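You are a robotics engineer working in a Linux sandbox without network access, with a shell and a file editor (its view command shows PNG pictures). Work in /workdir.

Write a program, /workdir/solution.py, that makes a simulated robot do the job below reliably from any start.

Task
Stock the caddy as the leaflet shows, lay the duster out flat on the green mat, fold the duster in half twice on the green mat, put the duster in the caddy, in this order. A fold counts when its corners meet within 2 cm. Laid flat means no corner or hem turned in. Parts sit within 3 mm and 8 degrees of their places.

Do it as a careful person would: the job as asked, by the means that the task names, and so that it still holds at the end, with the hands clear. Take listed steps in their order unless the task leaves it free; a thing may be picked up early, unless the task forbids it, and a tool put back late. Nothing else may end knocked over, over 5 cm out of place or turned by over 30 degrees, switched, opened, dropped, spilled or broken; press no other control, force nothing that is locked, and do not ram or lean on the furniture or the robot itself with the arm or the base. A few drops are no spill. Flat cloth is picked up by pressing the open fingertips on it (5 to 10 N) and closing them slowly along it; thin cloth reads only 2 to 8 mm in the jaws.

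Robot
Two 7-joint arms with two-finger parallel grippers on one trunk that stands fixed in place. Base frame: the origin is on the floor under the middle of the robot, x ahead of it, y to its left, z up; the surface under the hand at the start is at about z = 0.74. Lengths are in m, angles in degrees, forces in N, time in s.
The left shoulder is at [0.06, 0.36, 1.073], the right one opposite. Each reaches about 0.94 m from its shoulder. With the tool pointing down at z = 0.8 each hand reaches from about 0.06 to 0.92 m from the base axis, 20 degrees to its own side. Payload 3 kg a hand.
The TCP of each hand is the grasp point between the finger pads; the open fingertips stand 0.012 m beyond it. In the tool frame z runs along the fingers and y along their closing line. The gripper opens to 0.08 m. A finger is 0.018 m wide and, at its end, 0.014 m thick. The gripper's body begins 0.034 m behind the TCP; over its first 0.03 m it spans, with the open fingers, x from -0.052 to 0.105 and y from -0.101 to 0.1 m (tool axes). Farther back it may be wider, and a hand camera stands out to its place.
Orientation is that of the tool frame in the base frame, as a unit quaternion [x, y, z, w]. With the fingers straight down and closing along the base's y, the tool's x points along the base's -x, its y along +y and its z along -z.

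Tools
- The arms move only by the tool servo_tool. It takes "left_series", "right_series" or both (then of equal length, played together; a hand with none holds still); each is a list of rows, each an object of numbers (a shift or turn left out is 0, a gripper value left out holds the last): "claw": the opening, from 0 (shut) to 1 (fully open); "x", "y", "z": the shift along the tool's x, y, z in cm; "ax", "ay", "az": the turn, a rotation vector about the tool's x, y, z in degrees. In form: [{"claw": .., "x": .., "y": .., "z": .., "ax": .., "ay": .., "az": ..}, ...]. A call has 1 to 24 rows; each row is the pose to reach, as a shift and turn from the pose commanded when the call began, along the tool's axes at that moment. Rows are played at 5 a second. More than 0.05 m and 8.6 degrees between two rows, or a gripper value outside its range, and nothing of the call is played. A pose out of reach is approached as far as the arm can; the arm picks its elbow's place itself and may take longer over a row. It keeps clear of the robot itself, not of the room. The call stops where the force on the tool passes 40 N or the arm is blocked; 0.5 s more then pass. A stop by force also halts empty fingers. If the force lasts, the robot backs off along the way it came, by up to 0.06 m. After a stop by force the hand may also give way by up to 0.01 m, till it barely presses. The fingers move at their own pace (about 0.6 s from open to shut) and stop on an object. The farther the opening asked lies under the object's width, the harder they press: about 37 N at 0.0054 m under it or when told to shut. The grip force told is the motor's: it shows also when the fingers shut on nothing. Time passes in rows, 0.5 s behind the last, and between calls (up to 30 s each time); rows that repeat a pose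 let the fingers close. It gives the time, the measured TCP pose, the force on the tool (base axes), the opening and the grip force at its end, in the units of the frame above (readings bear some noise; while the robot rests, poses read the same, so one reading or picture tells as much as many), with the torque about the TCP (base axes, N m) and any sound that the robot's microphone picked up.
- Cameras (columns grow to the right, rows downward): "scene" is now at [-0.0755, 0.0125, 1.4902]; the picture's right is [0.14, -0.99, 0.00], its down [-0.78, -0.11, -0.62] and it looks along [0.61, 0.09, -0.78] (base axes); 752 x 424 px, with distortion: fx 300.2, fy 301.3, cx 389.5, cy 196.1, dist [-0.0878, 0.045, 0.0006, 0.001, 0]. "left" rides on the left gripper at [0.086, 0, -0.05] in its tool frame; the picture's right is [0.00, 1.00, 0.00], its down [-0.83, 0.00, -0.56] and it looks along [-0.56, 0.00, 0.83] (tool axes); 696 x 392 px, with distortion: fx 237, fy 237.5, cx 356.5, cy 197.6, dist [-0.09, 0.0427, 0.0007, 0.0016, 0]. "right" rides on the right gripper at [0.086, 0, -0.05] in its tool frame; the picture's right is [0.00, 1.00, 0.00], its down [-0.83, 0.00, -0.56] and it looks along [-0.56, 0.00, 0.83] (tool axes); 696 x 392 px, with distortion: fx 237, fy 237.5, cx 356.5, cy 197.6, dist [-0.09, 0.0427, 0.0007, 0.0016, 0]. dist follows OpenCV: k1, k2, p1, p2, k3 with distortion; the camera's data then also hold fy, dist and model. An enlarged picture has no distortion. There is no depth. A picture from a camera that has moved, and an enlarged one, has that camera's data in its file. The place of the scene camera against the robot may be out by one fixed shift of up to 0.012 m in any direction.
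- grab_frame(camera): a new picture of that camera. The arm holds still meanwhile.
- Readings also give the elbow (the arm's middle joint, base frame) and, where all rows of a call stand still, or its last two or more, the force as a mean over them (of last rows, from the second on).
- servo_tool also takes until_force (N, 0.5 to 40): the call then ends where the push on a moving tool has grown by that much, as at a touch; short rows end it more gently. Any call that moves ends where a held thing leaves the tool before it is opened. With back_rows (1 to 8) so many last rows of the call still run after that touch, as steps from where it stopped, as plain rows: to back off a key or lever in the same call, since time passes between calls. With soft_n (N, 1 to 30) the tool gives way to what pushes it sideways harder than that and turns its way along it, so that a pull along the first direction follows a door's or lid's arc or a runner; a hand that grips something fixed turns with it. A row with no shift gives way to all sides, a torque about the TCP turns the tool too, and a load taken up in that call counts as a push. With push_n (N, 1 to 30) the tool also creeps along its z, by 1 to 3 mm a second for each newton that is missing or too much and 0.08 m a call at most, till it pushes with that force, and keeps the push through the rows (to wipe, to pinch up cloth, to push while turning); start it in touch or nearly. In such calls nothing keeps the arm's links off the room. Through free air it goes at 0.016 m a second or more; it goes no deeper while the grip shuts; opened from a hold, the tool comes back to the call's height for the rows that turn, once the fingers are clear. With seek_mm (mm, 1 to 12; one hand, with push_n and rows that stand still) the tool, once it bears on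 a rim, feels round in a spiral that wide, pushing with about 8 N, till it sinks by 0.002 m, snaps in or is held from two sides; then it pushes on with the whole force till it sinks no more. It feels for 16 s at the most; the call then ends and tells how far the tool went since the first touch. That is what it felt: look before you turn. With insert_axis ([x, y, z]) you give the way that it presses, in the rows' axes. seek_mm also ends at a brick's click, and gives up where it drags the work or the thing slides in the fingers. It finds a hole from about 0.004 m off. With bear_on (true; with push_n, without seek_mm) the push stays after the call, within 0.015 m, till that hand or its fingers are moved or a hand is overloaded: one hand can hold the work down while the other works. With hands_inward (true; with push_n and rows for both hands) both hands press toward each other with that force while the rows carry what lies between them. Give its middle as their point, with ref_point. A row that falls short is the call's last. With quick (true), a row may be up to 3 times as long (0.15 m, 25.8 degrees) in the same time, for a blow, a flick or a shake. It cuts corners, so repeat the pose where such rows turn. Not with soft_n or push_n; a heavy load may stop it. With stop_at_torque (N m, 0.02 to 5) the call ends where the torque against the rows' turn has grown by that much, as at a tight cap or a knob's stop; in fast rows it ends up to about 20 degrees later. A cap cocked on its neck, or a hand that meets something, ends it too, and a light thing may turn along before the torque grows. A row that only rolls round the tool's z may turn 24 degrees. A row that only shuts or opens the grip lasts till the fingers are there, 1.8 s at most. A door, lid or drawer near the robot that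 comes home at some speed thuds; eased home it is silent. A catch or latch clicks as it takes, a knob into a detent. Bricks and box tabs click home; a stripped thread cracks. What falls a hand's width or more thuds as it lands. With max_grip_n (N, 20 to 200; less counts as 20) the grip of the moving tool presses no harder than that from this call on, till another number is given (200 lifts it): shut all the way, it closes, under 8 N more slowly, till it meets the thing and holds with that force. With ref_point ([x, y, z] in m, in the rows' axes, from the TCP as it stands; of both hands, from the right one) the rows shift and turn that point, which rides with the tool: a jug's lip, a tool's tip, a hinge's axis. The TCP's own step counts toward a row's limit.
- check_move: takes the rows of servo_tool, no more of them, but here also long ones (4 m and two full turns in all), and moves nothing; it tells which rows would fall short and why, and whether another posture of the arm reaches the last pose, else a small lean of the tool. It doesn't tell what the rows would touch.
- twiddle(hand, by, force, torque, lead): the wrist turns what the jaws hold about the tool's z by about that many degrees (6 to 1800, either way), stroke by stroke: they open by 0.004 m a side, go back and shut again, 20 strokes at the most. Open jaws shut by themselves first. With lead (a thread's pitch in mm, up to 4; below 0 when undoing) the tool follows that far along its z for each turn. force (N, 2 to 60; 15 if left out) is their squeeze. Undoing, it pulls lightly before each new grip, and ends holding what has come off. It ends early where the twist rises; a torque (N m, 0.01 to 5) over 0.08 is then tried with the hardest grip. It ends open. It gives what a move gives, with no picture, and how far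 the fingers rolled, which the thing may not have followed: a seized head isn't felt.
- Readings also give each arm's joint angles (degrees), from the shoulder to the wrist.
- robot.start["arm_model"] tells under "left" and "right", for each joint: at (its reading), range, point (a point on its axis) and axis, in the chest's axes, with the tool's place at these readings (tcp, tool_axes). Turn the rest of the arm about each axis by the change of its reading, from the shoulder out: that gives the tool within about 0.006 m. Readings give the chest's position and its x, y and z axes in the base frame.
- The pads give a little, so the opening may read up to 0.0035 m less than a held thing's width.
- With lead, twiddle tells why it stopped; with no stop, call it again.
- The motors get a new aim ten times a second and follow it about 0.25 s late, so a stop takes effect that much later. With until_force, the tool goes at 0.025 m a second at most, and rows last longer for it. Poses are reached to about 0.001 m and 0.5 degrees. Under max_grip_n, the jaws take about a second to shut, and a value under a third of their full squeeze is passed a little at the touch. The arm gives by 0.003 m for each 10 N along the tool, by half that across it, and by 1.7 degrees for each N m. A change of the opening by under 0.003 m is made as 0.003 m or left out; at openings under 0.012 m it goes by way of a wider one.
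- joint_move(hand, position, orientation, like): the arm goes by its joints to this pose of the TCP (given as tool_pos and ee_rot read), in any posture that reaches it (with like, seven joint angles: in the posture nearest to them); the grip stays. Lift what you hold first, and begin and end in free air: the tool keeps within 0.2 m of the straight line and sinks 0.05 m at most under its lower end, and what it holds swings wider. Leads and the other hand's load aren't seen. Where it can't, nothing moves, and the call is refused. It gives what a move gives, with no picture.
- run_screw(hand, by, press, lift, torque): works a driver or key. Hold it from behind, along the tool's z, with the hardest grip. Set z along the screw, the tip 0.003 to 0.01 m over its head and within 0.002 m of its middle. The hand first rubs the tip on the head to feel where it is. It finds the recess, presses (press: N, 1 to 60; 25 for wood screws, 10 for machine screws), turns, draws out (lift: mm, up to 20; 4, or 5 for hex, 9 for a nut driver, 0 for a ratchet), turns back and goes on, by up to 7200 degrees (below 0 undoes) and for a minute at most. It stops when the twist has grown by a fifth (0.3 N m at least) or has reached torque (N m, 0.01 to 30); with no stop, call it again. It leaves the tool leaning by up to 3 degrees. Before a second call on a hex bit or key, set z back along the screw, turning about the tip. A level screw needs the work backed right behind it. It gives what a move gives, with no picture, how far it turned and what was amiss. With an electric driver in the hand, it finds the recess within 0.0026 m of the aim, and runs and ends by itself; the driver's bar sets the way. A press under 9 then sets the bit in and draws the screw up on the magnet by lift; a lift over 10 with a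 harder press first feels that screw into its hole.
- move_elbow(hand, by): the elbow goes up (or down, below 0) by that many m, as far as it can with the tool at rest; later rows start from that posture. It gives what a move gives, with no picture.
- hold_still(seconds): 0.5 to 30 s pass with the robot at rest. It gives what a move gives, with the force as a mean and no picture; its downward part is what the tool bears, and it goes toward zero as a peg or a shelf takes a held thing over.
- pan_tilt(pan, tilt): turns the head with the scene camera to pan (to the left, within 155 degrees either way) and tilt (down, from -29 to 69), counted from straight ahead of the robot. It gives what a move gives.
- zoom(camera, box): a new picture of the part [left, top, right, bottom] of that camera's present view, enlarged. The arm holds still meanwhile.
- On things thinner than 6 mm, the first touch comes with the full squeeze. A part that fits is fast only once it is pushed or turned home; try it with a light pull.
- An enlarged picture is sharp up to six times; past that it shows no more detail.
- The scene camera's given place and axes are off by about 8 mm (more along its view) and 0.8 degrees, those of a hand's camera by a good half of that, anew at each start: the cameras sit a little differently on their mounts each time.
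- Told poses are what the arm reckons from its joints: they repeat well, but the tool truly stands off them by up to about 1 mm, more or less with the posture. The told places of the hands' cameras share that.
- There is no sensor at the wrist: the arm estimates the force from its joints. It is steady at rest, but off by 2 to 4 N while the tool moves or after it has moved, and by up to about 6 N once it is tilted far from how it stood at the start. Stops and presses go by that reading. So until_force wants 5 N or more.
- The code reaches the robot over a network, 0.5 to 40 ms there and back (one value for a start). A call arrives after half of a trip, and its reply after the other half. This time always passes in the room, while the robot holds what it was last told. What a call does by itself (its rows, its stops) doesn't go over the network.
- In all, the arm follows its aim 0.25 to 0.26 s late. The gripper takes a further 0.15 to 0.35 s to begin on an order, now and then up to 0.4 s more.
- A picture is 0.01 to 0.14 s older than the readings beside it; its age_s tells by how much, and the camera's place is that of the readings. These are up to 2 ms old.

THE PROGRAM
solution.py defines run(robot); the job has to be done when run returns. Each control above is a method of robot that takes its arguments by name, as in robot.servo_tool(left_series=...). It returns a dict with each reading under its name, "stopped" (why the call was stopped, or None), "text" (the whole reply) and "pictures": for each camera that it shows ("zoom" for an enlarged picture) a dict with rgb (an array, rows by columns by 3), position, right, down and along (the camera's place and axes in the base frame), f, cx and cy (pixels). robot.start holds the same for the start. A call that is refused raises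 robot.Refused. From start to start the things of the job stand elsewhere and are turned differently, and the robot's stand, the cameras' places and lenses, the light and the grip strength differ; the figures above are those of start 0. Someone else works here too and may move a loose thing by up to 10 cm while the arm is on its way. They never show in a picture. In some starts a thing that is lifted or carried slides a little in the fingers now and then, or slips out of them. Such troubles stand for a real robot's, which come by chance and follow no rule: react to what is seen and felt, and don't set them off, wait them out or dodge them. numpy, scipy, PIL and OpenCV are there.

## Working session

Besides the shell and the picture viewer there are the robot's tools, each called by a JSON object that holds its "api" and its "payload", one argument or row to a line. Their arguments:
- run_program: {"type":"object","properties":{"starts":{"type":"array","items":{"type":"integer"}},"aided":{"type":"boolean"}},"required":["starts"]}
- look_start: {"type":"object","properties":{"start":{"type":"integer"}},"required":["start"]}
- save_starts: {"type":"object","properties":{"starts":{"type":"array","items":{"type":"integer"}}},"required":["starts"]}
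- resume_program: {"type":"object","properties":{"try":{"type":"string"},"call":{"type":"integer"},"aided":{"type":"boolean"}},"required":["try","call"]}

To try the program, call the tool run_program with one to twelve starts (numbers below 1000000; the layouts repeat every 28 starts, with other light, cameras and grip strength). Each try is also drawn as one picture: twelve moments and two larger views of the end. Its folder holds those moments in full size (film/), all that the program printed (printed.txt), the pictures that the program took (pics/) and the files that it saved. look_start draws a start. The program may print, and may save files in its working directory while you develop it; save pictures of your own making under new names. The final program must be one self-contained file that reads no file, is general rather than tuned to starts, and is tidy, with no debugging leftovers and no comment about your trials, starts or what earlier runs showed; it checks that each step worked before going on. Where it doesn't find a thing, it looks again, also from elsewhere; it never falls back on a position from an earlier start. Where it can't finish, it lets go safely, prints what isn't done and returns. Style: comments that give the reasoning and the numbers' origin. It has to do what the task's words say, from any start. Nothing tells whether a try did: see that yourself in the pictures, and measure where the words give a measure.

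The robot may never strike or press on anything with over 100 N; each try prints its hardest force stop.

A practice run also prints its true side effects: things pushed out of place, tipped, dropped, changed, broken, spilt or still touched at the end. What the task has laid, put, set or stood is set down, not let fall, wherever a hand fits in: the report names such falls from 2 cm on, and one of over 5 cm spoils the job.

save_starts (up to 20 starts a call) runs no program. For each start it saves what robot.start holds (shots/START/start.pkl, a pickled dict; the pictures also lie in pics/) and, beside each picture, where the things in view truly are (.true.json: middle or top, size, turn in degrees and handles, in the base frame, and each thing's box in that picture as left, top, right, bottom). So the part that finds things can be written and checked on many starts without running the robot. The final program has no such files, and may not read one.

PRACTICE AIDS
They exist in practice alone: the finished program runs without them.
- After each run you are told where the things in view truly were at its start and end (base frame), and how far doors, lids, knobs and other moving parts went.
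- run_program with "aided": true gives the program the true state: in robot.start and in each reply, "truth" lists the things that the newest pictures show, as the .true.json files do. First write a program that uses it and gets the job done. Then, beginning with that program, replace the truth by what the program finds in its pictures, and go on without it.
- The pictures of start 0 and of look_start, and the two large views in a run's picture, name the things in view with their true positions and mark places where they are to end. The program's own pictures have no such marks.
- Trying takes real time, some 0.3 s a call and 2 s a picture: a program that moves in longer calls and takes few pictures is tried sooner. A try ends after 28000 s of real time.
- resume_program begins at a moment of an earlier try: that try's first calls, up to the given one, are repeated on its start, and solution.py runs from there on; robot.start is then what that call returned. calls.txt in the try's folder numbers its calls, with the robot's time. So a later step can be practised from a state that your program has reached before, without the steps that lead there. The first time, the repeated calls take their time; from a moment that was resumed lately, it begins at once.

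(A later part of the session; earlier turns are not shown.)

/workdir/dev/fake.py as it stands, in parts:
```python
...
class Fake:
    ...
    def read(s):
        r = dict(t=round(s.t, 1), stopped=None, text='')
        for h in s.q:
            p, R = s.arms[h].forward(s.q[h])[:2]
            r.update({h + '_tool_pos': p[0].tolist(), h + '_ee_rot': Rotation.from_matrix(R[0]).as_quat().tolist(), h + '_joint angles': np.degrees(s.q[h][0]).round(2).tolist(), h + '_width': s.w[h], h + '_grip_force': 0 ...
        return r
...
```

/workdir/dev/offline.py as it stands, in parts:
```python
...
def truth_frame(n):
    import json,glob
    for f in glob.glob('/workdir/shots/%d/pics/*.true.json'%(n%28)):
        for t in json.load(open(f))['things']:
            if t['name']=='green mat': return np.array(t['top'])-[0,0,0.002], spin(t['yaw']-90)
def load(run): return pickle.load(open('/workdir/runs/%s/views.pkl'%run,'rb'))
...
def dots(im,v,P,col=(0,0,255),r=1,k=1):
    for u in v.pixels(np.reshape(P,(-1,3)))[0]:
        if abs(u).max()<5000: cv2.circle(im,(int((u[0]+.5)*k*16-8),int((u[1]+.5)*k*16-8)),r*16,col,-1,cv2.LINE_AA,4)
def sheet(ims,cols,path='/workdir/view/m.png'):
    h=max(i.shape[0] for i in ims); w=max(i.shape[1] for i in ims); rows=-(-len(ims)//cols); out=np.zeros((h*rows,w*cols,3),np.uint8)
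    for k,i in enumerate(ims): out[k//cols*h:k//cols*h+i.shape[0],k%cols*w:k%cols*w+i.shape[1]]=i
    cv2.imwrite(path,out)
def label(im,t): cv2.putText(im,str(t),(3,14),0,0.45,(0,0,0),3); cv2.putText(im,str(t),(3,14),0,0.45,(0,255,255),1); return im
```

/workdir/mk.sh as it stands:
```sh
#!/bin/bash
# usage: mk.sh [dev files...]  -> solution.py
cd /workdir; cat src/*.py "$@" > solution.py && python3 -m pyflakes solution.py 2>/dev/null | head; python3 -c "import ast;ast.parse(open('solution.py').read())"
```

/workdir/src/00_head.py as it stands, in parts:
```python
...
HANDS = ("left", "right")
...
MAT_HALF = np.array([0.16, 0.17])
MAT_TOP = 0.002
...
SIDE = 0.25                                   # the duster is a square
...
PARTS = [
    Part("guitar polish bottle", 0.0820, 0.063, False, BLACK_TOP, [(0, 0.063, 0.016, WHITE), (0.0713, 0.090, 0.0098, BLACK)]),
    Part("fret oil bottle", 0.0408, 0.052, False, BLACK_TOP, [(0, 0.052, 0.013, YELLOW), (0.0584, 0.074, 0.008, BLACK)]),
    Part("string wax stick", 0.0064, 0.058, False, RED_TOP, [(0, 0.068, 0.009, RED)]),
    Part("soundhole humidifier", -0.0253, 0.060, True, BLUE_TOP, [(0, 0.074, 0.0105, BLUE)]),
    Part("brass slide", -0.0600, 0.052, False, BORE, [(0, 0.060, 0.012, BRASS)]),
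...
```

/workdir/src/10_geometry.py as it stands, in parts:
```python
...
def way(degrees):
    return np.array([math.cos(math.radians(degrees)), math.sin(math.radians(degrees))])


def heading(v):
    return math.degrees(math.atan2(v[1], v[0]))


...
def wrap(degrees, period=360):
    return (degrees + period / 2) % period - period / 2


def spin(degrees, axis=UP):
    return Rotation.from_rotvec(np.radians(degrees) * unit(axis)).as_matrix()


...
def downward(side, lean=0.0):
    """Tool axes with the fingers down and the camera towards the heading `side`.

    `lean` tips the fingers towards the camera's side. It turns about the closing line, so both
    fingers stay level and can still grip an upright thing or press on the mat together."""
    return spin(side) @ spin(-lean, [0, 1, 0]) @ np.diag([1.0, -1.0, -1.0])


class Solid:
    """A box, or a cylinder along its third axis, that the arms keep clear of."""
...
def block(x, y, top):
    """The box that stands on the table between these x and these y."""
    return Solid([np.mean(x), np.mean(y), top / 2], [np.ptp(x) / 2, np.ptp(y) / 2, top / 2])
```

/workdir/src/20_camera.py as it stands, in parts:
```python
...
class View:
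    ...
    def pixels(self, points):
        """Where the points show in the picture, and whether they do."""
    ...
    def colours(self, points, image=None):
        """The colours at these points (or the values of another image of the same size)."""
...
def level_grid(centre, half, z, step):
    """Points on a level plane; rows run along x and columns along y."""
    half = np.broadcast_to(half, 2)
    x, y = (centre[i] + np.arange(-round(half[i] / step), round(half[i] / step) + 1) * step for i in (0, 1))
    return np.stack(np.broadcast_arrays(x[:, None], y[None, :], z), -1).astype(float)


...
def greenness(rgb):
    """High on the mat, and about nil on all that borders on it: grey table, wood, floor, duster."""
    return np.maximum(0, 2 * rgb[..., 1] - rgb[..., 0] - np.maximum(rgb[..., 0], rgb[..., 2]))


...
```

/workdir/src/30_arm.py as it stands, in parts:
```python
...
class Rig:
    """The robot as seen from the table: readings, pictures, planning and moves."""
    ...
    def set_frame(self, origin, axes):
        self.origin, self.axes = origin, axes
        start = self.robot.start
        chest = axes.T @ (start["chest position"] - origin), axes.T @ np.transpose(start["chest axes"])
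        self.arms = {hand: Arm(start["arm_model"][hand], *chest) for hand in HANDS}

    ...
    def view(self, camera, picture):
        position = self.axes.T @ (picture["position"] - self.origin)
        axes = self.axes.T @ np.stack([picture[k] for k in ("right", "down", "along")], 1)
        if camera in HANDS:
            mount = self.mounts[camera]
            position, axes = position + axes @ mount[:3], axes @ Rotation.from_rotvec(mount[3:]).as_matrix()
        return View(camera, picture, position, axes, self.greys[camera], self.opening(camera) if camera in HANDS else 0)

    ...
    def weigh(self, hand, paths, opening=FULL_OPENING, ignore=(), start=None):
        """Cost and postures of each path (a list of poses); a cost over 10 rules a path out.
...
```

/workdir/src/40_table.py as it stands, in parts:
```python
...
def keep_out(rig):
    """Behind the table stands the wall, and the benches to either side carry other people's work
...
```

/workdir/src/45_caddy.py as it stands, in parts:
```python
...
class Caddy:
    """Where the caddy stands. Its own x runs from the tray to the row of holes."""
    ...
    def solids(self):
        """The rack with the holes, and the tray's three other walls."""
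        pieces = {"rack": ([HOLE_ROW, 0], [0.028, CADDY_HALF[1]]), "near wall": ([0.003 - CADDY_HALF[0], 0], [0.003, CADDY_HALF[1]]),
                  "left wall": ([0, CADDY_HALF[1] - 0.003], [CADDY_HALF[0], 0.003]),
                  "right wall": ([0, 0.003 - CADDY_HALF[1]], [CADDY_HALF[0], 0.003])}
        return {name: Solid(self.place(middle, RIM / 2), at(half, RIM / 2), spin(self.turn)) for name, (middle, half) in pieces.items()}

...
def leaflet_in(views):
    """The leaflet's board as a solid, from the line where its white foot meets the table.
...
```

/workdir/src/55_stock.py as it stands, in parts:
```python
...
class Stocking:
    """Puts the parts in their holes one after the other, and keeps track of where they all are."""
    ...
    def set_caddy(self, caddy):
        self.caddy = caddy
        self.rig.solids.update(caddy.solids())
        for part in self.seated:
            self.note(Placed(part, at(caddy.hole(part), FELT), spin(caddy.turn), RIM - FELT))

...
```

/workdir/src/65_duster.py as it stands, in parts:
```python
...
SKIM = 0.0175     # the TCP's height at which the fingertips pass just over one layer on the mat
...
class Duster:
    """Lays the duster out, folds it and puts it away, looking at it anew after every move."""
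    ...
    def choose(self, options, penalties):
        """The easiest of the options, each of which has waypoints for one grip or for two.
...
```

View /workdir/start0/pics/000_scene.png

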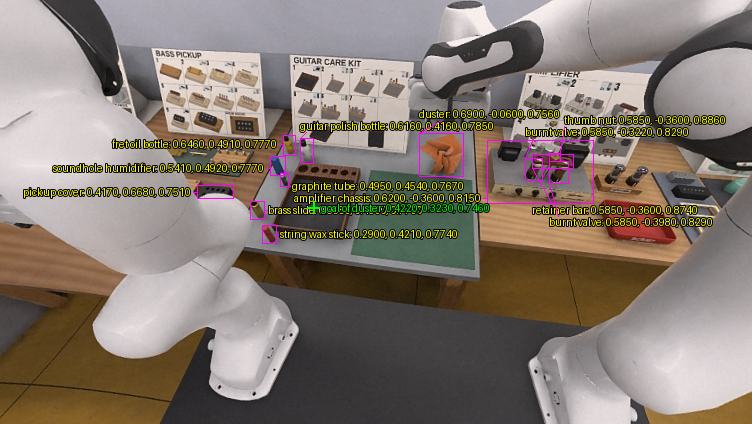

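```bash
cd /workdir && ./mk.sh && cat > dev/t21.py <<'EOF'
exec(open('/workdir/dev/offline.py').read())
import time, fake
def setup(n):
    F=fake.Fake(n,S); rig=Rig(F); rig.set_frame(*truth_frame(n)); keep_out(rig); rig.solids.pop('unseen')
    s=Stocking(rig,'left'); s.seated=list(PARTS); s.set_caddy(Caddy([0.01,0.306],0)); return F,rig,s
if __name__=='__main__':
  for n in map(int,sys.argv[1:]):
    F,rig,s=setup(n); print('layout',n,[rig.arms[h].shoulder.round(2) for h in HANDS])
    xs=np.arange(-0.16,0.25,0.04); ys=np.arange(0.16,-0.17,-0.04)
    for z in (0.0175,0.30):
      for side in (90,0):
        print(' z',z,'side',side,'(closing along %s)'%('x' if side==90 else 'y'),' left | right ; cols x',xs.round(2))
        for y in ys:
            row=''
            for h in HANDS:
                c=np.min([rig.weigh(h,[[(np.array([x,y,z]),downward(side+f))] for x in xs],0.04)[0] for f in (0,180)],0)
                row+=' '.join('%3d'%min(99,v) for v in c)+'   | '
            print('  y %5.2f '%y,row)
EOF
python3 dev/t21.py 0 23 4
```

```text
layout 0 [array([-0.38,  0.34,  0.33]), array([-0.38, -0.38,  0.33])]
 z 0.0175 side 90 (closing along x)  left | right ; cols x [-0.16 -0.12 -0.08 -0.04  0.    0.04  0.08  0.12  0.16  0.2   0.24]
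  y  0.16    4   0   0   0   1   1  11  59  99  99  99   |   0   0   0   0   1   1   8  59  99  99  99   | 
  y  0.12    0   0   0   0   0   0   8  59  99  99  99   |   0   0   0   0   0   0   7  59  99  99  99   | 
  y  0.08    0   0   0   0   0   0   7  59  99  99  99   |   0   0   0   0   0   0   7  59  99  99  99   | 
  y  0.04    0   0   0   0   0   0   7  35  45  78  98   |   0   0   0   0   0   0   7  35  45  78  78   | 
  y -0.00    0   0   0   0   0   0   0   0   9  37  99   |   0   0   0   0   0   0   0   0  11  14  14   | 
  y -0.04    0   0   0   0   0   0   0   0   9  25  43   |   0   0   0   0   0   0   0   0   0   0   0   | 
  y -0.08    0   0   0   0   0   0   0   0   0   0   5   |   0   0   0   0   0   0   0   0   0   0   0   | 
  y -0.12    0   0   0   0   0   0   0   0   0   0   0   |   0   0   0   0   0   0   8   6   6   5   4   | 
  y -0.16    0   0   0   0   0   0   3   3   3   4   4   |   1   0   0   0   0   0   8   7  16  15  14   | 
 z 0.0175 side 0 (closing along y)  left | right ; cols x [-0.16 -0.12 -0.08 -0.04  0.    0.04  0.08  0.12  0.16  0.2   0.24]
  y  0.16    4   8   8   8   8   8  18  17  48  99  99   |   0   8   8   8   8   8  18  17  48  99  99   | 
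  y  0.12    0   0   0   0   0   0   8   8  48  99  99   |   0   0   0   0   0   0   8   8  48  99  99   | 
  y  0.08    0   0   0   0   0   0   0   3  48  99  99   |   0   0   0   0   0   0   0   3  48  99  99   | 
  y  0.04    0   0   0   0   0   0   0   3  45  82  99   |   0   0   0   0   0   0   0   3  45  82  99   | 
  y -0.00    0   0   0   0   0   0   0   0  16  82  94   |   0   0   0   0   0   0   0   0  16  82  92   | 
  y -0.04    0   0   0   0   0   0   0   0  16  20  43   |   0   0   0   0   0   0   0   0  16  20  20   | 
  y -0.08    0   0   0   0   0   0   0   0   0   0   5   |   0   0   0   0   0   0   0   0   0   0   0   | 
  y -0.12    0   0   0   0   0   0   9   9   9   9   9   |   0   0   0   0   0   0   9   9   9   9   9   | 
  y -0.16    0   0   0   0   0   0  35  65  65  65  65   |   1   0   0   0   0   0  35  65  65  65  65   | 
 z 0.3 side 90 (closing along x)  left | right ; cols x [-0.16 -0.12 -0.08 -0.04  0.    0.04  0.08  0.12  0.16  0.2   0.24]
  y  0.16    0   0   0   0   0   0   0   0   2   2   2   |   0   0   0   0   0   0   0   0   2  19  99   | 
  y  0.12    0   0   0   0   0   0   0   0   2   2   2   |   0   0   0   0   0   0   0   0   2   2  29   | 
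  y  0.08    0   0   0   0   0   0   0   0   2   2   2   |   0   0   0   0   0   0   0   0   2   2   2   | 
  y  0.04    0   0   0   0   0   0   0   0   2   2   2   |   0   0   0   0   0   0   0   0   2   2   2   | 
  y -0.00    0   0   0   0   0   0   0   0   0   0   0   |   0   0   0   0   0   0   0   0   0   0   0   | 
  y -0.04    0   0   0   0   0   0   0   0   0   0   0   |   0   0   0   0   0   0   0   0   0   0   0   | 
  y -0.08    0   0   0   0   0   0   0   0   0   0   0   |   0   0   0   0   0   0   0   0   0   0   0   | 
  y -0.12    0   0   0   0   0   0   0   0   0   0   0   |   0   0   0   0   0   0   0   0   0   0   0   | 
  y -0.16    0   0   0   0   0   0   0   0   0   0  50   |   0   0   0   0   0   0   0   0   0   0   0   | 
 z 0.3 side 0 (closing along y)  left | right ; cols x [-0.16 -0.12 -0.08 -0.04  0.    0.04  0.08  0.12  0.16  0.2   0.24]
  y  0.16    0   0   0   0   0   0   0   0   0   2   2   |   0   0   0   0   0   0   0   0   0  18  99   | 
  y  0.12    0   0   0   0   0   0   0   0   0   2   2   |   0   0   0   0   0   0   0   0   0   2  28   | 
  y  0.08    0   0   0   0   0   0   0   0   0   2   2   |   0   0   0   0   0   0   0   0   0   2   2   | 
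  y  0.04    0   0   0   0   0   0   0   0   0   2   2   |   0   0   0   0   0   0   0   0   0   2   2   | 
  y -0.00    0   0   0   0   0   0   0   0   0   0   0   |   0   0   0   0   0   0   0   0   0   0   0   | 
  y -0.04    0   0   0   0   0   0   0   0   0   0   0   |   0   0   0   0   0   0   0   0   0   0   0   | 
  y -0.08    0   0   0   0   0   0   0   0   0   0   0   |   0   0   0   0   0   0   0   0   0   0   0   | 
  y -0.12    0   0   0   0   0   0   0   0   0   0   0   |   0   0   0   0   0   0   0   0   0   0   0   | 
  y -0.16    0   0   0   0   0   0   0   0   0   0  50   |   0   0   0   0   0   0   0   0   0   0   0   | 
layout 23 [array([-0.38,  0.14,  0.33]), array([-0.38, -0.58,  0.33])]
 z 0.0175 side 90 (closing along x)  left | right ; cols x [-0.16 -0.12 -0.08 -0.04  0.    0.04  0.08  0.12  0.16  0.2   0.24]
  y  0.16   99  76   2   0   1   1   8  59  99  99  99   |   0   0   0  67  99  99  99  99  99  99  99   | 
  y  0.12   99  73   2   0   0   0   7  59  99  99  99   |   0   0   0   0   0  79  99  99  99  99  99   | 
  y  0.08   99  38   1   0   0   0   7  59  99  99  99   |   0   0   0   0   0   0  21  99  99  99  99   | 
  y  0.04   99   6   0   0   0   0   7  35  45  78  78   |   0   0   0   0   0   0   7  35  99  99  99   | 
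  y -0.00   64   2   0   0   0   0   0   0   9  14  52   |   0   0   0   0   0   0   0   0  11  99  99   | 
  y -0.04    4   0   0   0   0   0   0   0   1   2  14   |   0   0   0   0   0   0   0   0   0   0  99   | 
  y -0.08    0   0   0   0   0   0   0   0   0   0   0   |   0   0   0   0   0   0   0   0   0   0   0   | 
  y -0.12    0   0   0   0   0   0   0   0   0   0   0   |   0   0   0   0   0   0  12  19  19  19  19   | 
  y -0.16    0   0   0   0   0   0   3   3   3   4   4   |   0   0   0   0   0   0  24  67  73  68  62   | 
 z 0.0175 side 0 (closing along y)  left | right ; cols x [-0.16 -0.12 -0.08 -0.04  0.    0.04  0.08  0.12  0.16  0.2   0.24]
  y  0.16   99  82  10   8   8   8  18  17  48  99  99   |   0   8   8  70  99  99  99  99  99  99  99   | 
  y  0.12   99  73   2   0   0   0   8   8  48  99  99   |   0   0   0   0   0  79  99  99  99  99  99   | 
  y  0.08   99  37   1   0   0   0   0   3  48  99  99   |   0   0   0   0   0   0  14  99  99  99  99   | 
  y  0.04   99   6   0   0   0   0   0   3  45  82  99   |   0   0   0   0   0   0   0   3  99  99  99   | 
  y -0.00   63   2   0   0   0   0   0   0  16  82  92   |   0   0   0   0   0   0   0   0  16  99  99   | 
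  y -0.04    4   0   0   0   0   0   0   0  16  20  20   |   0   0   0   0   0   0   0   0  16  20  99   | 
  y -0.08    0   0   0   0   0   0   0   0   0   0   0   |   0   0   0   0   0   0   0   0   0   0   0   | 
  y -0.12    0   0   0   0   0   0   9   9   9   9   9   |   0   0   0   0   0   0   9   9   9   9   9   | 
  y -0.16    0   0   0   0   0   0  35  65  65  65  65   |   0   0   0   0   0   0  35  65  65  65  65   | 
 z 0.3 side 90 (closing along x)  left | right ; cols x [-0.16 -0.12 -0.08 -0.04  0.    0.04  0.08  0.12  0.16  0.2   0.24]
  y  0.16    6   1   0   0   0   0   0   0   2   2   2   |   0   0  40  99  99  99  99  99  99  99  99   | 
  y  0.12    6   1   0   0   0   0   0   0   2   2   2   |   0   0   0   0  27  99  99  99  99  99  99   | 
  y  0.08    5   0   0   0   0   0   0   0   2   2   2   |   0   0   0   0   0   0  81  99  99  99  99   | 
  y  0.04    3   0   0   0   0   0   0   0   2   2   2   |   0   0   0   0   0   0   0  26  99  99  99   | 
  y -0.00    1   0   0   0   0   0   0   0   0   0   0   |   0   0   0   0   0   0   0   0  17  99  99   | 
  y -0.04    0   0   0   0   0   0   0   0   0   0   0   |   0   0   0   0   0   0   0   0   0  17  99   | 
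  y -0.08    0   0   0   0   0   0   0   0   0   0   0   |   0   0   0   0   0   0   0   0   0   0  26   | 
  y -0.12    0   0   0   0   0   0   0   0   0   0   0   |   0   0   0   0   0   0   0   0   0   0   0   | 
  y -0.16    0   0   0   0   0   0   0   0   0   0   0   |   0   0   0   0   0   0   0   0   0   0   0   | 
 z 0.3 side 0 (closing along y)  left | right ; cols x [-0.16 -0.12 -0.08 -0.04  0.    0.04  0.08  0.12  0.16  0.2   0.24]
  y  0.16    6   1   0   0   0   0   0   0   0   2   2   |   0   0  39  99  99  99  99  99  99  99  99   | 
  y  0.12    6   1   0   0   0   0   0   0   0   2   2   |   0   0   0   0  27  99  99  99  99  99  99   | 
  y  0.08    5   0   0   0   0   0   0   0   0   2   2   |   0   0   0   0   0   0  80  99  99  99  99   | 
  y  0.04    3   0   0   0   0   0   0   0   0   2   2   |   0   0   0   0   0   0   0  26  99  99  99   | 
  y -0.00    1   0   0   0   0   0   0   0   0   0   0   |   0   0   0   0   0   0   0   0  17  99  99   | 
  y -0.04    0   0   0   0   0   0   0   0   0   0   0   |   0   0   0   0   0   0   0   0   0  17  99   | 
  y -0.08    0   0   0   0   0   0   0   0   0   0   0   |   0   0   0   0   0   0   0   0   0   0  26   | 
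  y -0.12    0   0   0   0   0   0   0   0   0   0   0   |   0   0   0   0   0   0   0   0   0   0   0   | 
  y -0.16    0   0   0   0   0   0   0   0   0   0   0   |   0   0   0   0   0   0   0   0   0   0   0   | 
layout 4 [array([-0.8 ,  0.23,  0.33]), array([-0.29, -0.28,  0.33])]
 z 0.0175 side 90 (closing along x)  left | right ; cols x [-0.16 -0.12 -0.08 -0.04  0.    0.04  0.08  0.12  0.16  0.2   0.24]
  y  0.16    0   0   0   0  20  99  99  99  99  99  99   |   0   0   0   0   1   1   8  59  99  99  99   | 
  y  0.12    0   0   0   0  29  99  99  99  99  99  99   |   0   0   0   0   0   0   7  59  99  99  99   | 
  y  0.08    0   0   0   0  84  99  99  99  99  99  99   |   0   0   0   0   0   0   7  59  99  99  99   | 
  y  0.04    0   0   0   0  99  99  99  99  99  99  99   |   0   0   0   0   0   0   7  35  45  78  78   | 
  y -0.00    0   0   0   0  99  99  99  99  99  99  99   |   1   0   0   0   0   0   0   0  11  14  14   | 
  y -0.04    0   0   0  28  99  99  99  99  99  99  99   |   7   3   0   0   0   0   0   0   0   0   0   | 
  y -0.08    0   0   0  99  99  99  99  99  99  99  99   |  99  55   3   0   0   0   0   0   0   0   0   | 
  y -0.12    0   0  14  99  99  99  99  99  99  99  99   |  99  99  46   2   0   0   4   2   2   1   1   | 
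  y -0.16    0   0  99  99  99  99  99  99  99  99  99   |  99  99  99   6   0   0   5   4   8   9   8   | 
 z 0.0175 side 0 (closing along y)  left | right ; cols x [-0.16 -0.12 -0.08 -0.04  0.    0.04  0.08  0.12  0.16  0.2   0.24]
  y  0.16    0   8   8   8  27  99  99  99  99  99  99   |   0   8   8   8   8   8  18  17  48  99  99   | 
  y  0.12    0   0   0   0  29  99  99  99  99  99  99   |   0   0   0   0   0   0   8   8  48  99  99   | 
  y  0.08    0   0   0   0  84  99  99  99  99  99  99   |   0   0   0   0   0   0   0   3  48  99  99   | 
  y  0.04    0   0   0   0  99  99  99  99  99  99  99   |   0   0   0   0   0   0   0   3  45  82  99   | 
  y -0.00    0   0   0   0  99  99  99  99  99  99  99   |   1   0   0   0   0   0   0   0  16  82  92   | 
  y -0.04    0   0   0  28  99  99  99  99  99  99  99   |   7   3   0   0   0   0   0   0  16  20  20   | 
  y -0.08    0   0   0  99  99  99  99  99  99  99  99   |  99  56   3   0   0   0   0   0   0   0   0   | 
  y -0.12    0   0  14  99  99  99  99  99  99  99  99   |  99  99  46   2   0   0   9   9   9   9   9   | 
  y -0.16    0   0  99  99  99  99  99  99  99  99  99   |  99  99  99   6   0   0  35  65  65  65  65   | 
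 z 0.3 side 90 (closing along x)  left | right ; cols x [-0.16 -0.12 -0.08 -0.04  0.    0.04  0.08  0.12  0.16  0.2   0.24]
  y  0.16    0   0   0   0  91  99  99  99  99  99  99   |   0   0   0   0   0   0   0   0   2   2   2   | 
  y  0.12    0   0   0   0  99  99  99  99  99  99  99   |   0   0   0   0   0   0   0   0   2   2   2   | 
  y  0.08    0   0   0   0  99  99  99  99  99  99  99   |   0   0   0   0   0   0   0   0   2   2   2   | 
  y  0.04    0   0   0   0  99  99  99  99  99  99  99   |   0   0   0   0   0   0   0   0   2   2   2   | 
  y -0.00    0   0   0  28  99  99  99  99  99  99  99   |   0   0   0   0   0   0   0   0   0   0   0   | 
  y -0.04    0   0   0  99  99  99  99  99  99  99  99   |   0   0   0   0   0   0   0   0   0   0   0   | 
  y -0.08    0   0   0  99  99  99  99  99  99  99  99   |   3   1   0   0   0   0   0   0   0   0   0   | 
  y -0.12    0   0  78  99  99  99  99  99  99  99  99   |  20   4   0   0   0   0   0   0   0   0   0   | 
  y -0.16    0   0  99  99  99  99  99  99  99  99  99   |  99  13   3   0   0   0   0   0   0   0   0   | 
 z 0.3 side 0 (closing along y)  left | right ; cols x [-0.16 -0.12 -0.08 -0.04  0.    0.04  0.08  0.12  0.16  0.2   0.24]
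  y  0.16    0   0   0   0  91  99  99  99  99  99  99   |   0   0   0   0   0   0   0   0   0   2   2   | 
  y  0.12    0   0   0   0  99  99  99  99  99  99  99   |   0   0   0   0   0   0   0   0   0   2   2   | 
  y  0.08    0   0   0   0  99  99  99  99  99  99  99   |   0   0   0   0   0   0   0   0   0   2   2   | 
  y  0.04    0   0   0   0  99  99  99  99  99  99  99   |   0   0   0   0   0   0   0   0   0   2   2   | 
  y -0.00    0   0   0  28  99  99  99  99  99  99  99   |   0   0   0   0   0   0   0   0   0   0   0   | 
  y -0.04    0   0   0  99  99  99  99  99  99  99  99   |   0   0   0   0   0   0   0   0   0   0   0   | 
  y -0.08    0   0   0  99  99  99  99  99  99  99  99   |   3   1   0   0   0   0   0   0   0   0   0   | 
  y -0.12    0   0  78  99  99  99  99  99  99  99  99   |  20   4   0   0   0   0   0   0   0   0   0   | 
  y -0.16    0   0  99  99  99  99  99  99  99  99  99   |  99  13   3   0   0   0   0   0   0   0   0   | 
```

```bash
cd /workdir && cat > dev/t22.py <<'EOF'
exec(open('/workdir/dev/t21.py').read().split("if __name__")[0])
import json,glob
LEAF={}
for n in range(28):
    F,rig,s=setup(n); o,A=truth_frame(n)
    v=rig.view('scene',F.start['pictures']['scene']); rgb,seen=v.colours(level_grid([0,0],MAT_HALF,MAT_TOP,0.01)); g=seen&(greenness(rgb)>20)
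    v.grey=np.median(rgb[g],0)*[1.75,1.27,1.56]
    L=leaflet_in([v]); out=''
    for k,t in F.T.items():
        c=t.get('centre') or t.get('top')
        if c is None: continue
        p=(np.array(c)-o)@A
        if p[1]<-0.15 and p[1]>-0.45 and k!='duster' and max(t.get('size',[0]))>0.03: out+=' | %s %s %s yaw %.0f'%(k[:9],(p*1000).round().astype(int).tolist(),(np.array(t['size'])*1000).round().astype(int).tolist(),wrap(t.get('yaw',0)-heading(A[:,0]),180))
    foot=None if L is None else (L.centre-L.axes@[0.03,0,0.142])
    print(n,None if L is None else (round(foot[0],3),round(heading(L.axes[:,0]))),out[:150])
EOF
python3 dev/t22.py; python3 - <<'EOF'
import json
for t in json.load(open('/workdir/shots/0/pics/000_scene.true.json'))['things']: print(t)
EOF
```

```text
0 (np.float64(0.278), -2)  | burnt val [148, -415, 89] [32, 32, 86] yaw -90 | retainer  [148, -377, 134] [112, 32, 8] yaw -90 | amplifier [183, -377, 75] [300, 174, 150] yaw -9
1 (np.float64(0.238), 3)  | burnt val [148, -339, 89] [32, 32, 86] yaw -90
2 (np.float64(0.236), -5)  | burnt val [148, -339, 89] [32, 32, 86] yaw -90
3 (np.float64(0.248), 0)  | burnt val [148, -415, 89] [32, 32, 86] yaw -90 | retainer  [148, -377, 134] [112, 32, 8] yaw -90 | amplifier [183, -377, 75] [300, 174, 150] yaw -9
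4 (np.float64(0.276), -1)  | burnt val [148, -339, 89] [32, 32, 86] yaw -90 | retainer  [148, -377, 134] [112, 32, 8] yaw -90
5 (np.float64(0.248), 0) 
6 (np.float64(0.25), 0)  | burnt val [148, -339, 89] [32, 32, 86] yaw -90
7 (np.float64(0.264), -1) 
8 (np.float64(0.222), -3)  | burnt val [148, -339, 89] [32, 32, 86] yaw -90 | retainer  [148, -377, 134] [112, 32, 8] yaw -90
9 (np.float64(0.26), 1) 
10 (np.float64(0.28), -2)  | burnt val [148, -415, 89] [32, 32, 86] yaw -90 | retainer  [148, -377, 134] [112, 32, 8] yaw -90 | amplifier [183, -377, 75] [300, 174, 150] yaw -9
11 (np.float64(0.256), -1)  | burnt val [148, -415, 89] [32, 32, 86] yaw -90 | retainer  [148, -377, 134] [112, 32, 8] yaw -90
12 (np.float64(0.25), -5)  | burnt val [148, -339, 89] [32, 32, 86] yaw -90 | retainer  [148, -377, 134] [112, 32, 8] yaw -90
13 (np.float64(0.274), 1)  | burnt val [148, -415, 89] [32, 32, 86] yaw -90 | retainer  [148, -377, 134] [112, 32, 8] yaw -90 | amplifier [183, -377, 75] [300, 174, 150] yaw -9
14 (np.float64(0.266), 0)  | burnt val [148, -415, 89] [32, 32, 86] yaw -90 | retainer  [148, -377, 134] [112, 32, 8] yaw -90 | amplifier [183, -377, 75] [300, 174, 150] yaw -9
15 (np.float64(0.28), -3)  | burnt val [148, -339, 89] [32, 32, 86] yaw -90 | retainer  [148, -377, 134] [112, 32, 8] yaw -90
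16 (np.float64(0.25), 0)  | burnt val [148, -339, 89] [32, 32, 86] yaw -90 | retainer  [148, -377, 134] [112, 32, 8] yaw -90
17 (np.float64(0.264), -1)  | burnt val [148, -339, 89] [32, 32, 86] yaw -90 | retainer  [148, -377, 134] [112, 32, 8] yaw -90
18 (np.float64(0.254), 0)  | burnt val [148, -339, 89] [32, 32, 86] yaw -90 | retainer  [148, -377, 134] [112, 32, 8] yaw -90
19 (np.float64(0.23), 4)  | burnt val [148, -339, 89] [32, 32, 86] yaw -90 | retainer  [148, -377, 134] [112, 32, 8] yaw -90
20 (np.float64(0.252), 0)  | burnt val [148, -339, 89] [32, 32, 86] yaw -90
21 (np.float64(0.246), 1)  | burnt val [148, -415, 89] [32, 32, 86] yaw -90 | retainer  [148, -377, 134] [112, 32, 8] yaw -90 | amplifier [183, -377, 75] [300, 174, 150] yaw -9
22 (np.float64(0.236), -3)  | burnt val [148, -339, 89] [32, 32, 86] yaw -90
23 (np.float64(0.262), -1)  | retainer  [148, -377, 134] [112, 32, 8] yaw -90 | burnt val [148, -415, 89] [32, 32, 86] yaw -90 | amplifier [183, -377, 75] [300, 174, 150] yaw -9
24 (np.float64(0.276), -1)  | burnt val [148, -339, 89] [32, 32, 86] yaw -90
25 (np.float64(0.244), 1)  | burnt val [148, -339, 89] [32, 32, 86] yaw -90
26 (np.float64(0.26), 0) 
27 (np.float64(0.278), 1)  | burnt val [148, -339, 89] [32, 32, 86] yaw -90 | retainer  [148, -377, 134] [112, 32, 8] yaw -90
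{'name': 'graphite tube', 'centre': [0.495, 0.454, 0.767], 'size': [0.015, 0.015, 0.054], 'yaw': -4.0, 'tilt': 0, 'foot_top_z': [0.74, 0.794], 'box': [280, 173, 288, 186]}
{'name': 'brass slide', 'centre': [0.368, 0.49, 0.77], 'size': [0.024, 0.024, 0.06], 'yaw': 4.0, 'tilt': 0, 'foot_top_z': [0.74, 0.8], 'box': [250, 201, 264, 219]}
{'name': 'fret oil bottle', 'centre': [0.646, 0.491, 0.777], 'size': [0.026, 0.026, 0.074], 'yaw': -171.0, 'tilt': 0, 'foot_top_z': [0.74, 0.814], 'box': [283, 135, 295, 155]}
{'name': 'string wax stick', 'centre': [0.29, 0.421, 0.774], 'size': [0.018, 0.018, 0.068], 'yaw': -73.0, 'tilt': 0, 'foot_top_z': [0.74, 0.808], 'box': [262, 225, 276, 243]}
{'name': 'guitar polish bottle', 'centre': [0.616, 0.416, 0.785], 'size': [0.032, 0.032, 0.09], 'yaw': 46.0, 'tilt': 0, 'foot_top_z': [0.74, 0.83], 'box': [300, 138, 313, 163]}
{'name': 'soundhole humidifier', 'centre': [0.541, 0.492, 0.777], 'size': [0.021, 0.021, 0.074], 'yaw': 73.0, 'tilt': 0, 'foot_top_z': [0.74, 0.814], 'box': [270, 156, 285, 175]}
{'name': 'duster', 'centre': [0.69, -0.06, 0.756], 'corners': [[0.599, -0.012, 0.75], [0.614, -0.091, 0.749], [0.811, -0.088, 0.741], [0.726, 0.032, 0.745]], 'top_z': 0.801, 'own_corners': [[0.599, -0.012, 0.75], [0.599, -0.071, 0.744], [0.789, -0.057, 0.741], [0.726, 0.032, 0.745]], 'lies_open': 0.31, 'box': [419, 133, 463, 176]}
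{'name': 'green mat', 'top': [0.437, 0.017, 0.742], 'size': [0.34, 0.32], 'yaw': 90.0}
{'name': 'caddy', 'top': [0.422, 0.323, 0.746], 'size': [0.194, 0.19], 'yaw': 90.0}
{'name': 'burnt valve', 'centre': [0.585, -0.322, 0.829], 'size': [0.032, 0.032, 0.086], 'yaw': -90.0, 'tilt': 0, 'foot_top_z': [0.786, 0.872], 'box': [525, 158, 542, 180]}
{'name': 'thumb nut', 'centre': [0.585, -0.36, 0.886], 'size': [0.026, 0.026, 0.015], 'yaw': -90.0, 'tilt': 0, 'foot_top_z': [0.878, 0.893], 'box': [549, 153, 560, 161]}
{'name': 'retainer bar', 'centre': [0.585, -0.36, 0.874], 'size': [0.112, 0.032, 0.008], 'yaw': -90.0, 'tilt': 0, 'foot_top_z': [0.87, 0.878], 'box': [532, 154, 573, 168]}
{'name': 'pickup cover', 'centre': [0.417, 0.668, 0.751], 'size': [0.096, 0.052, 0.022], 'yaw': -90.0, 'tilt': 0, 'foot_top_z': [0.74, 0.761], 'box': [197, 185, 233, 198]}
{'name': 'amplifier chassis', 'centre': [0.62, -0.36, 0.815], 'size': [0.3, 0.174, 0.15], 'yaw': -90.0, 'tilt': 0, 'foot_top_z': [0.74, 0.89], 'box': [487, 140, 593, 203]}
{'name': 'burnt valve', 'centre': [0.585, -0.398, 0.829], 'size': [0.032, 0.032, 0.086], 'yaw': -90.0, 'tilt': 0, 'foot_top_z': [0.786, 0.872], 'box': [549, 161, 568, 183]}
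{'name': 'black coil', 'centre': [0.389, 0.968, 0.746], 'size': [0.088, 0.022, 0.013], 'yaw': -90.0, 'tilt': 0, 'foot_top_z': [0.74, 0.753]}
```

```bash
cd /workdir && cat > dev/t23.py <<'EOF'
exec(open('/workdir/dev/t21.py').read().split("if __name__")[0])
ims=[]
for n in (0,10,14,23):
    F,rig,s=setup(n)
    for cam in ('scene','right'):
        v=rig.view(cam,F.start['pictures'][cam]); uv,seen=v.pixels(np.array([[0.15,-0.25,0.05]]))
        k=4; im=cv2.resize(bgr(v),None,fx=k,fy=k,interpolation=cv2.INTER_CUBIC)
        for z,col in ((0,(255,0,0)),(0.046,(0,255,0))):
            dots(im,v,[[x,-0.227,z] for x in np.linspace(0.096,0.27,12)]+[[0.096,y,z] for y in np.linspace(-0.227,-0.5,12)],col,1,k)
        u,w=(uv[0]*k).astype(int); 
        if 0<u<im.shape[1] and 0<w<im.shape[0]: ims.append(label(im[max(0,w-200):w+200,max(0,u-200):u+300].copy(),'%d %s'%(n,cam)))
sheet(ims[:6],3)
EOF
python3 dev/t23.py
```

```text
(no output)
```

View /workdir/view/m.png

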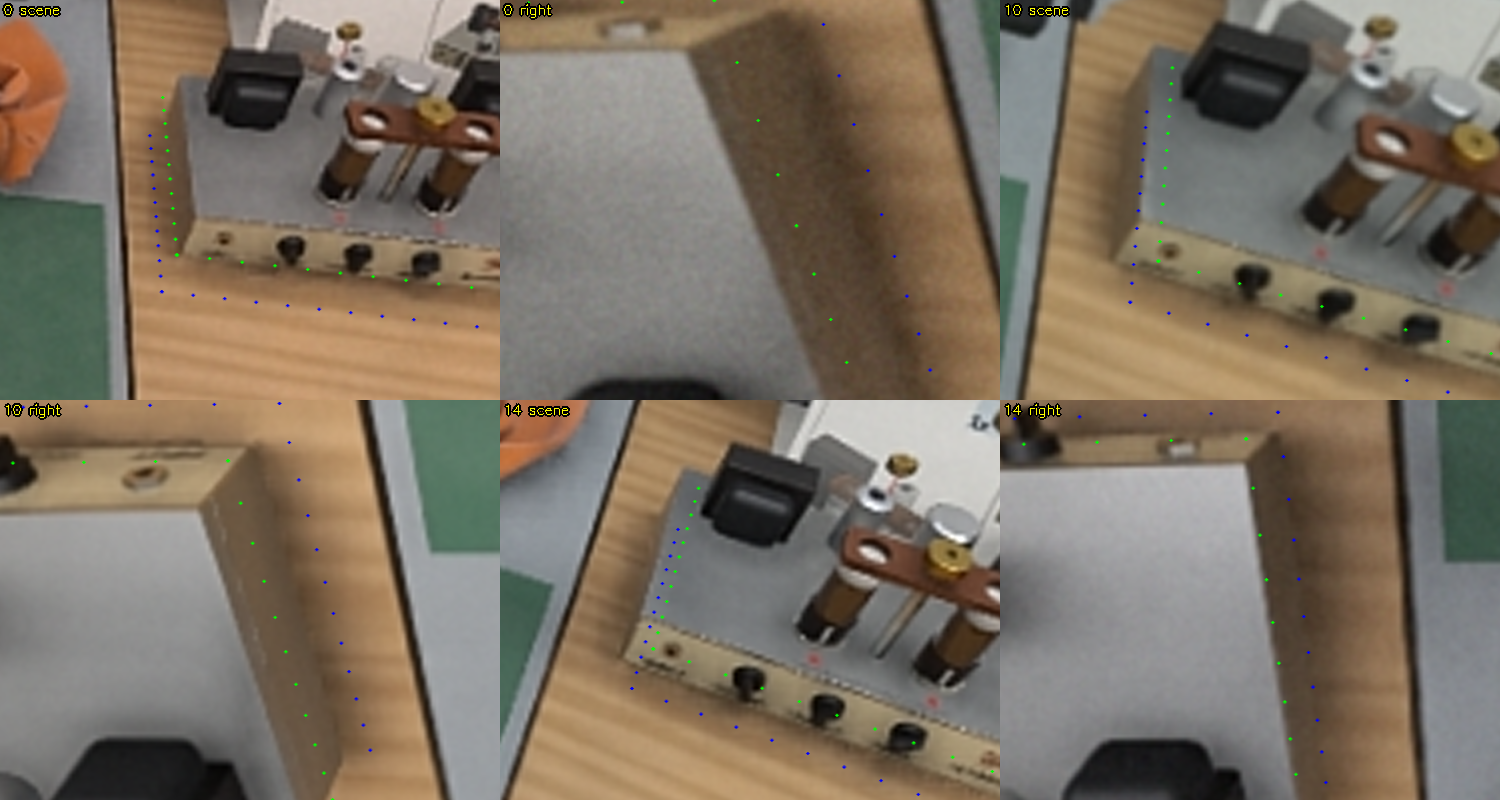

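```bash
cd /workdir && cat > dev/t24.py <<'EOF'
exec(open('/workdir/dev/t21.py').read().split("if __name__")[0])
LEAF={0:(.278,-2),2:(.236,-5),8:(.222,-3),7:(.264,-1),14:(.266,0),15:(.28,-3),23:(.262,-1),4:(.276,-1),22:(.236,-3),19:(.23,4),1:(.238,3),3:(.248,0)}
def setup2(n):
    F,rig,s=setup(n); x,t=LEAF[n]; axes=spin(t)@spin(20,[0,1,0])
    rig.solids['leaflet']=Solid([x,0.29,0]+axes@[0.03,0,0.142],[0.03,0.24,0.145],axes)
    rig.solids['right bench']=block([0.09,0.47],[-1.5,-0.29],0.16); rig.solids['chassis']=block([0.108,0.47],[-1.5,-0.225],0.048); rig.solids['tr']=block([0.18,0.47],[-1.5,-0.235],0.12)
    return F,rig,s
if __name__=='__main__':
  for n in map(int,sys.argv[1:]):
    F,rig,s=setup2(n); d=Duster(rig,s); res=[]
    for direction in [a+o for a in (0,90,180,270) for o in (-15,-8,0,8,15)]:
        ahead,across=way(direction),way(direction+90); options=[];cs=[]
        for c in level_grid([0,0],0.04,0,0.01)[...,:2].reshape(-1,2):
            K=[c+SIDE/2*(a*ahead+b*across) for a in(-1,1) for b in (-1,1)]
            if not (np.abs(K)<MAT_HALF-0.004).all(): continue
            options.append([[(*(c+a*ahead+b*across),z,direction+90) for a,z in ((-0.18,0.3),(0,0.14),(0.105,SKIM),(0.13,SKIM),(-0.119,0.0145))] for b in (-0.107,0.107)]); cs.append(c)
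        if options:
            cost,i,h=d.choose(options,np.zeros(len(options))); res.append((round(float(cost),1),direction,(cs[i]*1000).round().tolist(),[(x[0],round(heading(x[1][0][1][:,0]))) for x in h]))
    print(n); [print('  ',r) for r in sorted(res)[:6]]
EOF
time python3 dev/t24.py 0 8 2 7 14 23 4
```

```text
0
   (0.3, 165, [0.0, 10.0], [('left', 75), ('right', -105)])
   (1.1, 255, [0.0, -10.0], [('left', 165), ('right', 165)])
   (2.0, 105, [0.0, -10.0], [('left', -165), ('right', -165)])
   (2.0, 195, [0.0, -10.0], [('left', 105), ('right', -75)])
   (2.8, 172, [10.0, 20.0], [('left', 82), ('right', -98)])
   (3.5, -15, [0.0, 10.0], [('right', -105), ('left', 75)])
8
   (1.1, 255, [0.0, -10.0], [('left', 165), ('right', 165)])
   (2.0, 105, [0.0, -10.0], [('left', 15), ('right', 15)])
   (2.0, 195, [0.0, -10.0], [('left', 105), ('right', -75)])
   (7.0, 15, [0.0, -10.0], [('right', -75), ('left', 105)])
   (7.4, 0, [-30.0, -30.0], [('right', -90), ('left', 90)])
   (8.3, 8, [-10.0, 0.0], [('right', -82), ('left', 98)])
2
   (1.8, 75, [0.0, -10.0], [('right', 165), ('left', 165)])
   (3.8, 195, [0.0, -10.0], [('left', 105), ('right', -75)])
   (7.0, 15, [0.0, -10.0], [('right', -75), ('left', 105)])
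   (8.3, 8, [-10.0, 0.0], [('right', -82), ('left', 98)])
   (8.7, 0, [0.0, 20.0], [('right', -90), ('left', 90)])
   (9.3, 105, [0.0, -10.0], [('left', 15), ('right', -165)])
7
   (0.3, 165, [0.0, 10.0], [('left', 75), ('right', -105)])
   (2.0, 195, [0.0, -10.0], [('left', 105), ('right', -75)])
   (2.4, 255, [0.0, -10.0], [('left', 165), ('right', 165)])
   (2.8, 172, [10.0, 20.0], [('left', 82), ('right', -98)])
   (3.5, -15, [0.0, 10.0], [('right', -105), ('left', 75)])
   (3.8, 105, [0.0, -10.0], [('left', -165), ('right', -165)])
14
   (0.1, 165, [0.0, 10.0], [('left', -105), ('right', -105)])
   (0.1, 180, [30.0, 30.0], [('left', -90), ('right', -90)])
   (0.2, 0, [30.0, 30.0], [('right', -90), ('left', -90)])
   (1.6, 172, [10.0, 20.0], [('left', -98), ('right', -98)])
   (2.0, 195, [0.0, -10.0], [('left', 105), ('right', -75)])
   (2.1, -8, [10.0, 20.0], [('right', -98), ('left', -98)])
23
   (5.0, 0, [30.0, 10.0], [('right', -90), ('left', -90)])
   (6.1, 165, [0.0, 10.0], [('left', -105), ('right', -105)])
   (6.2, 180, [30.0, 10.0], [('left', -90), ('right', -90)])
   (7.3, -15, [0.0, 10.0], [('right', -105), ('left', 75)])
   (7.6, -8, [10.0, 20.0], [('right', -98), ('left', -98)])
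   (8.9, 172, [10.0, 20.0], [('left', -98), ('right', -98)])
4
   (2.7, 255, [0.0, -10.0], [('left', 165), ('right', 165)])
   (9.5, 262, [-10.0, -10.0], [('left', 172), ('right', 172)])
   (18.1, 270, [-30.0, -20.0], [('left', 180), ('right', 180)])
   (28.6, 278, [-10.0, 0.0], [('left', -172), ('right', -172)])
   (38.2, 75, [0.0, 10.0], [('right', 165), ('left', 165)])
   (67.9, 82, [-10.0, 20.0], [('right', 172), ('left', 172)])
real	1m1.363s
user	1m0.167s
sys	0m0.466s
```

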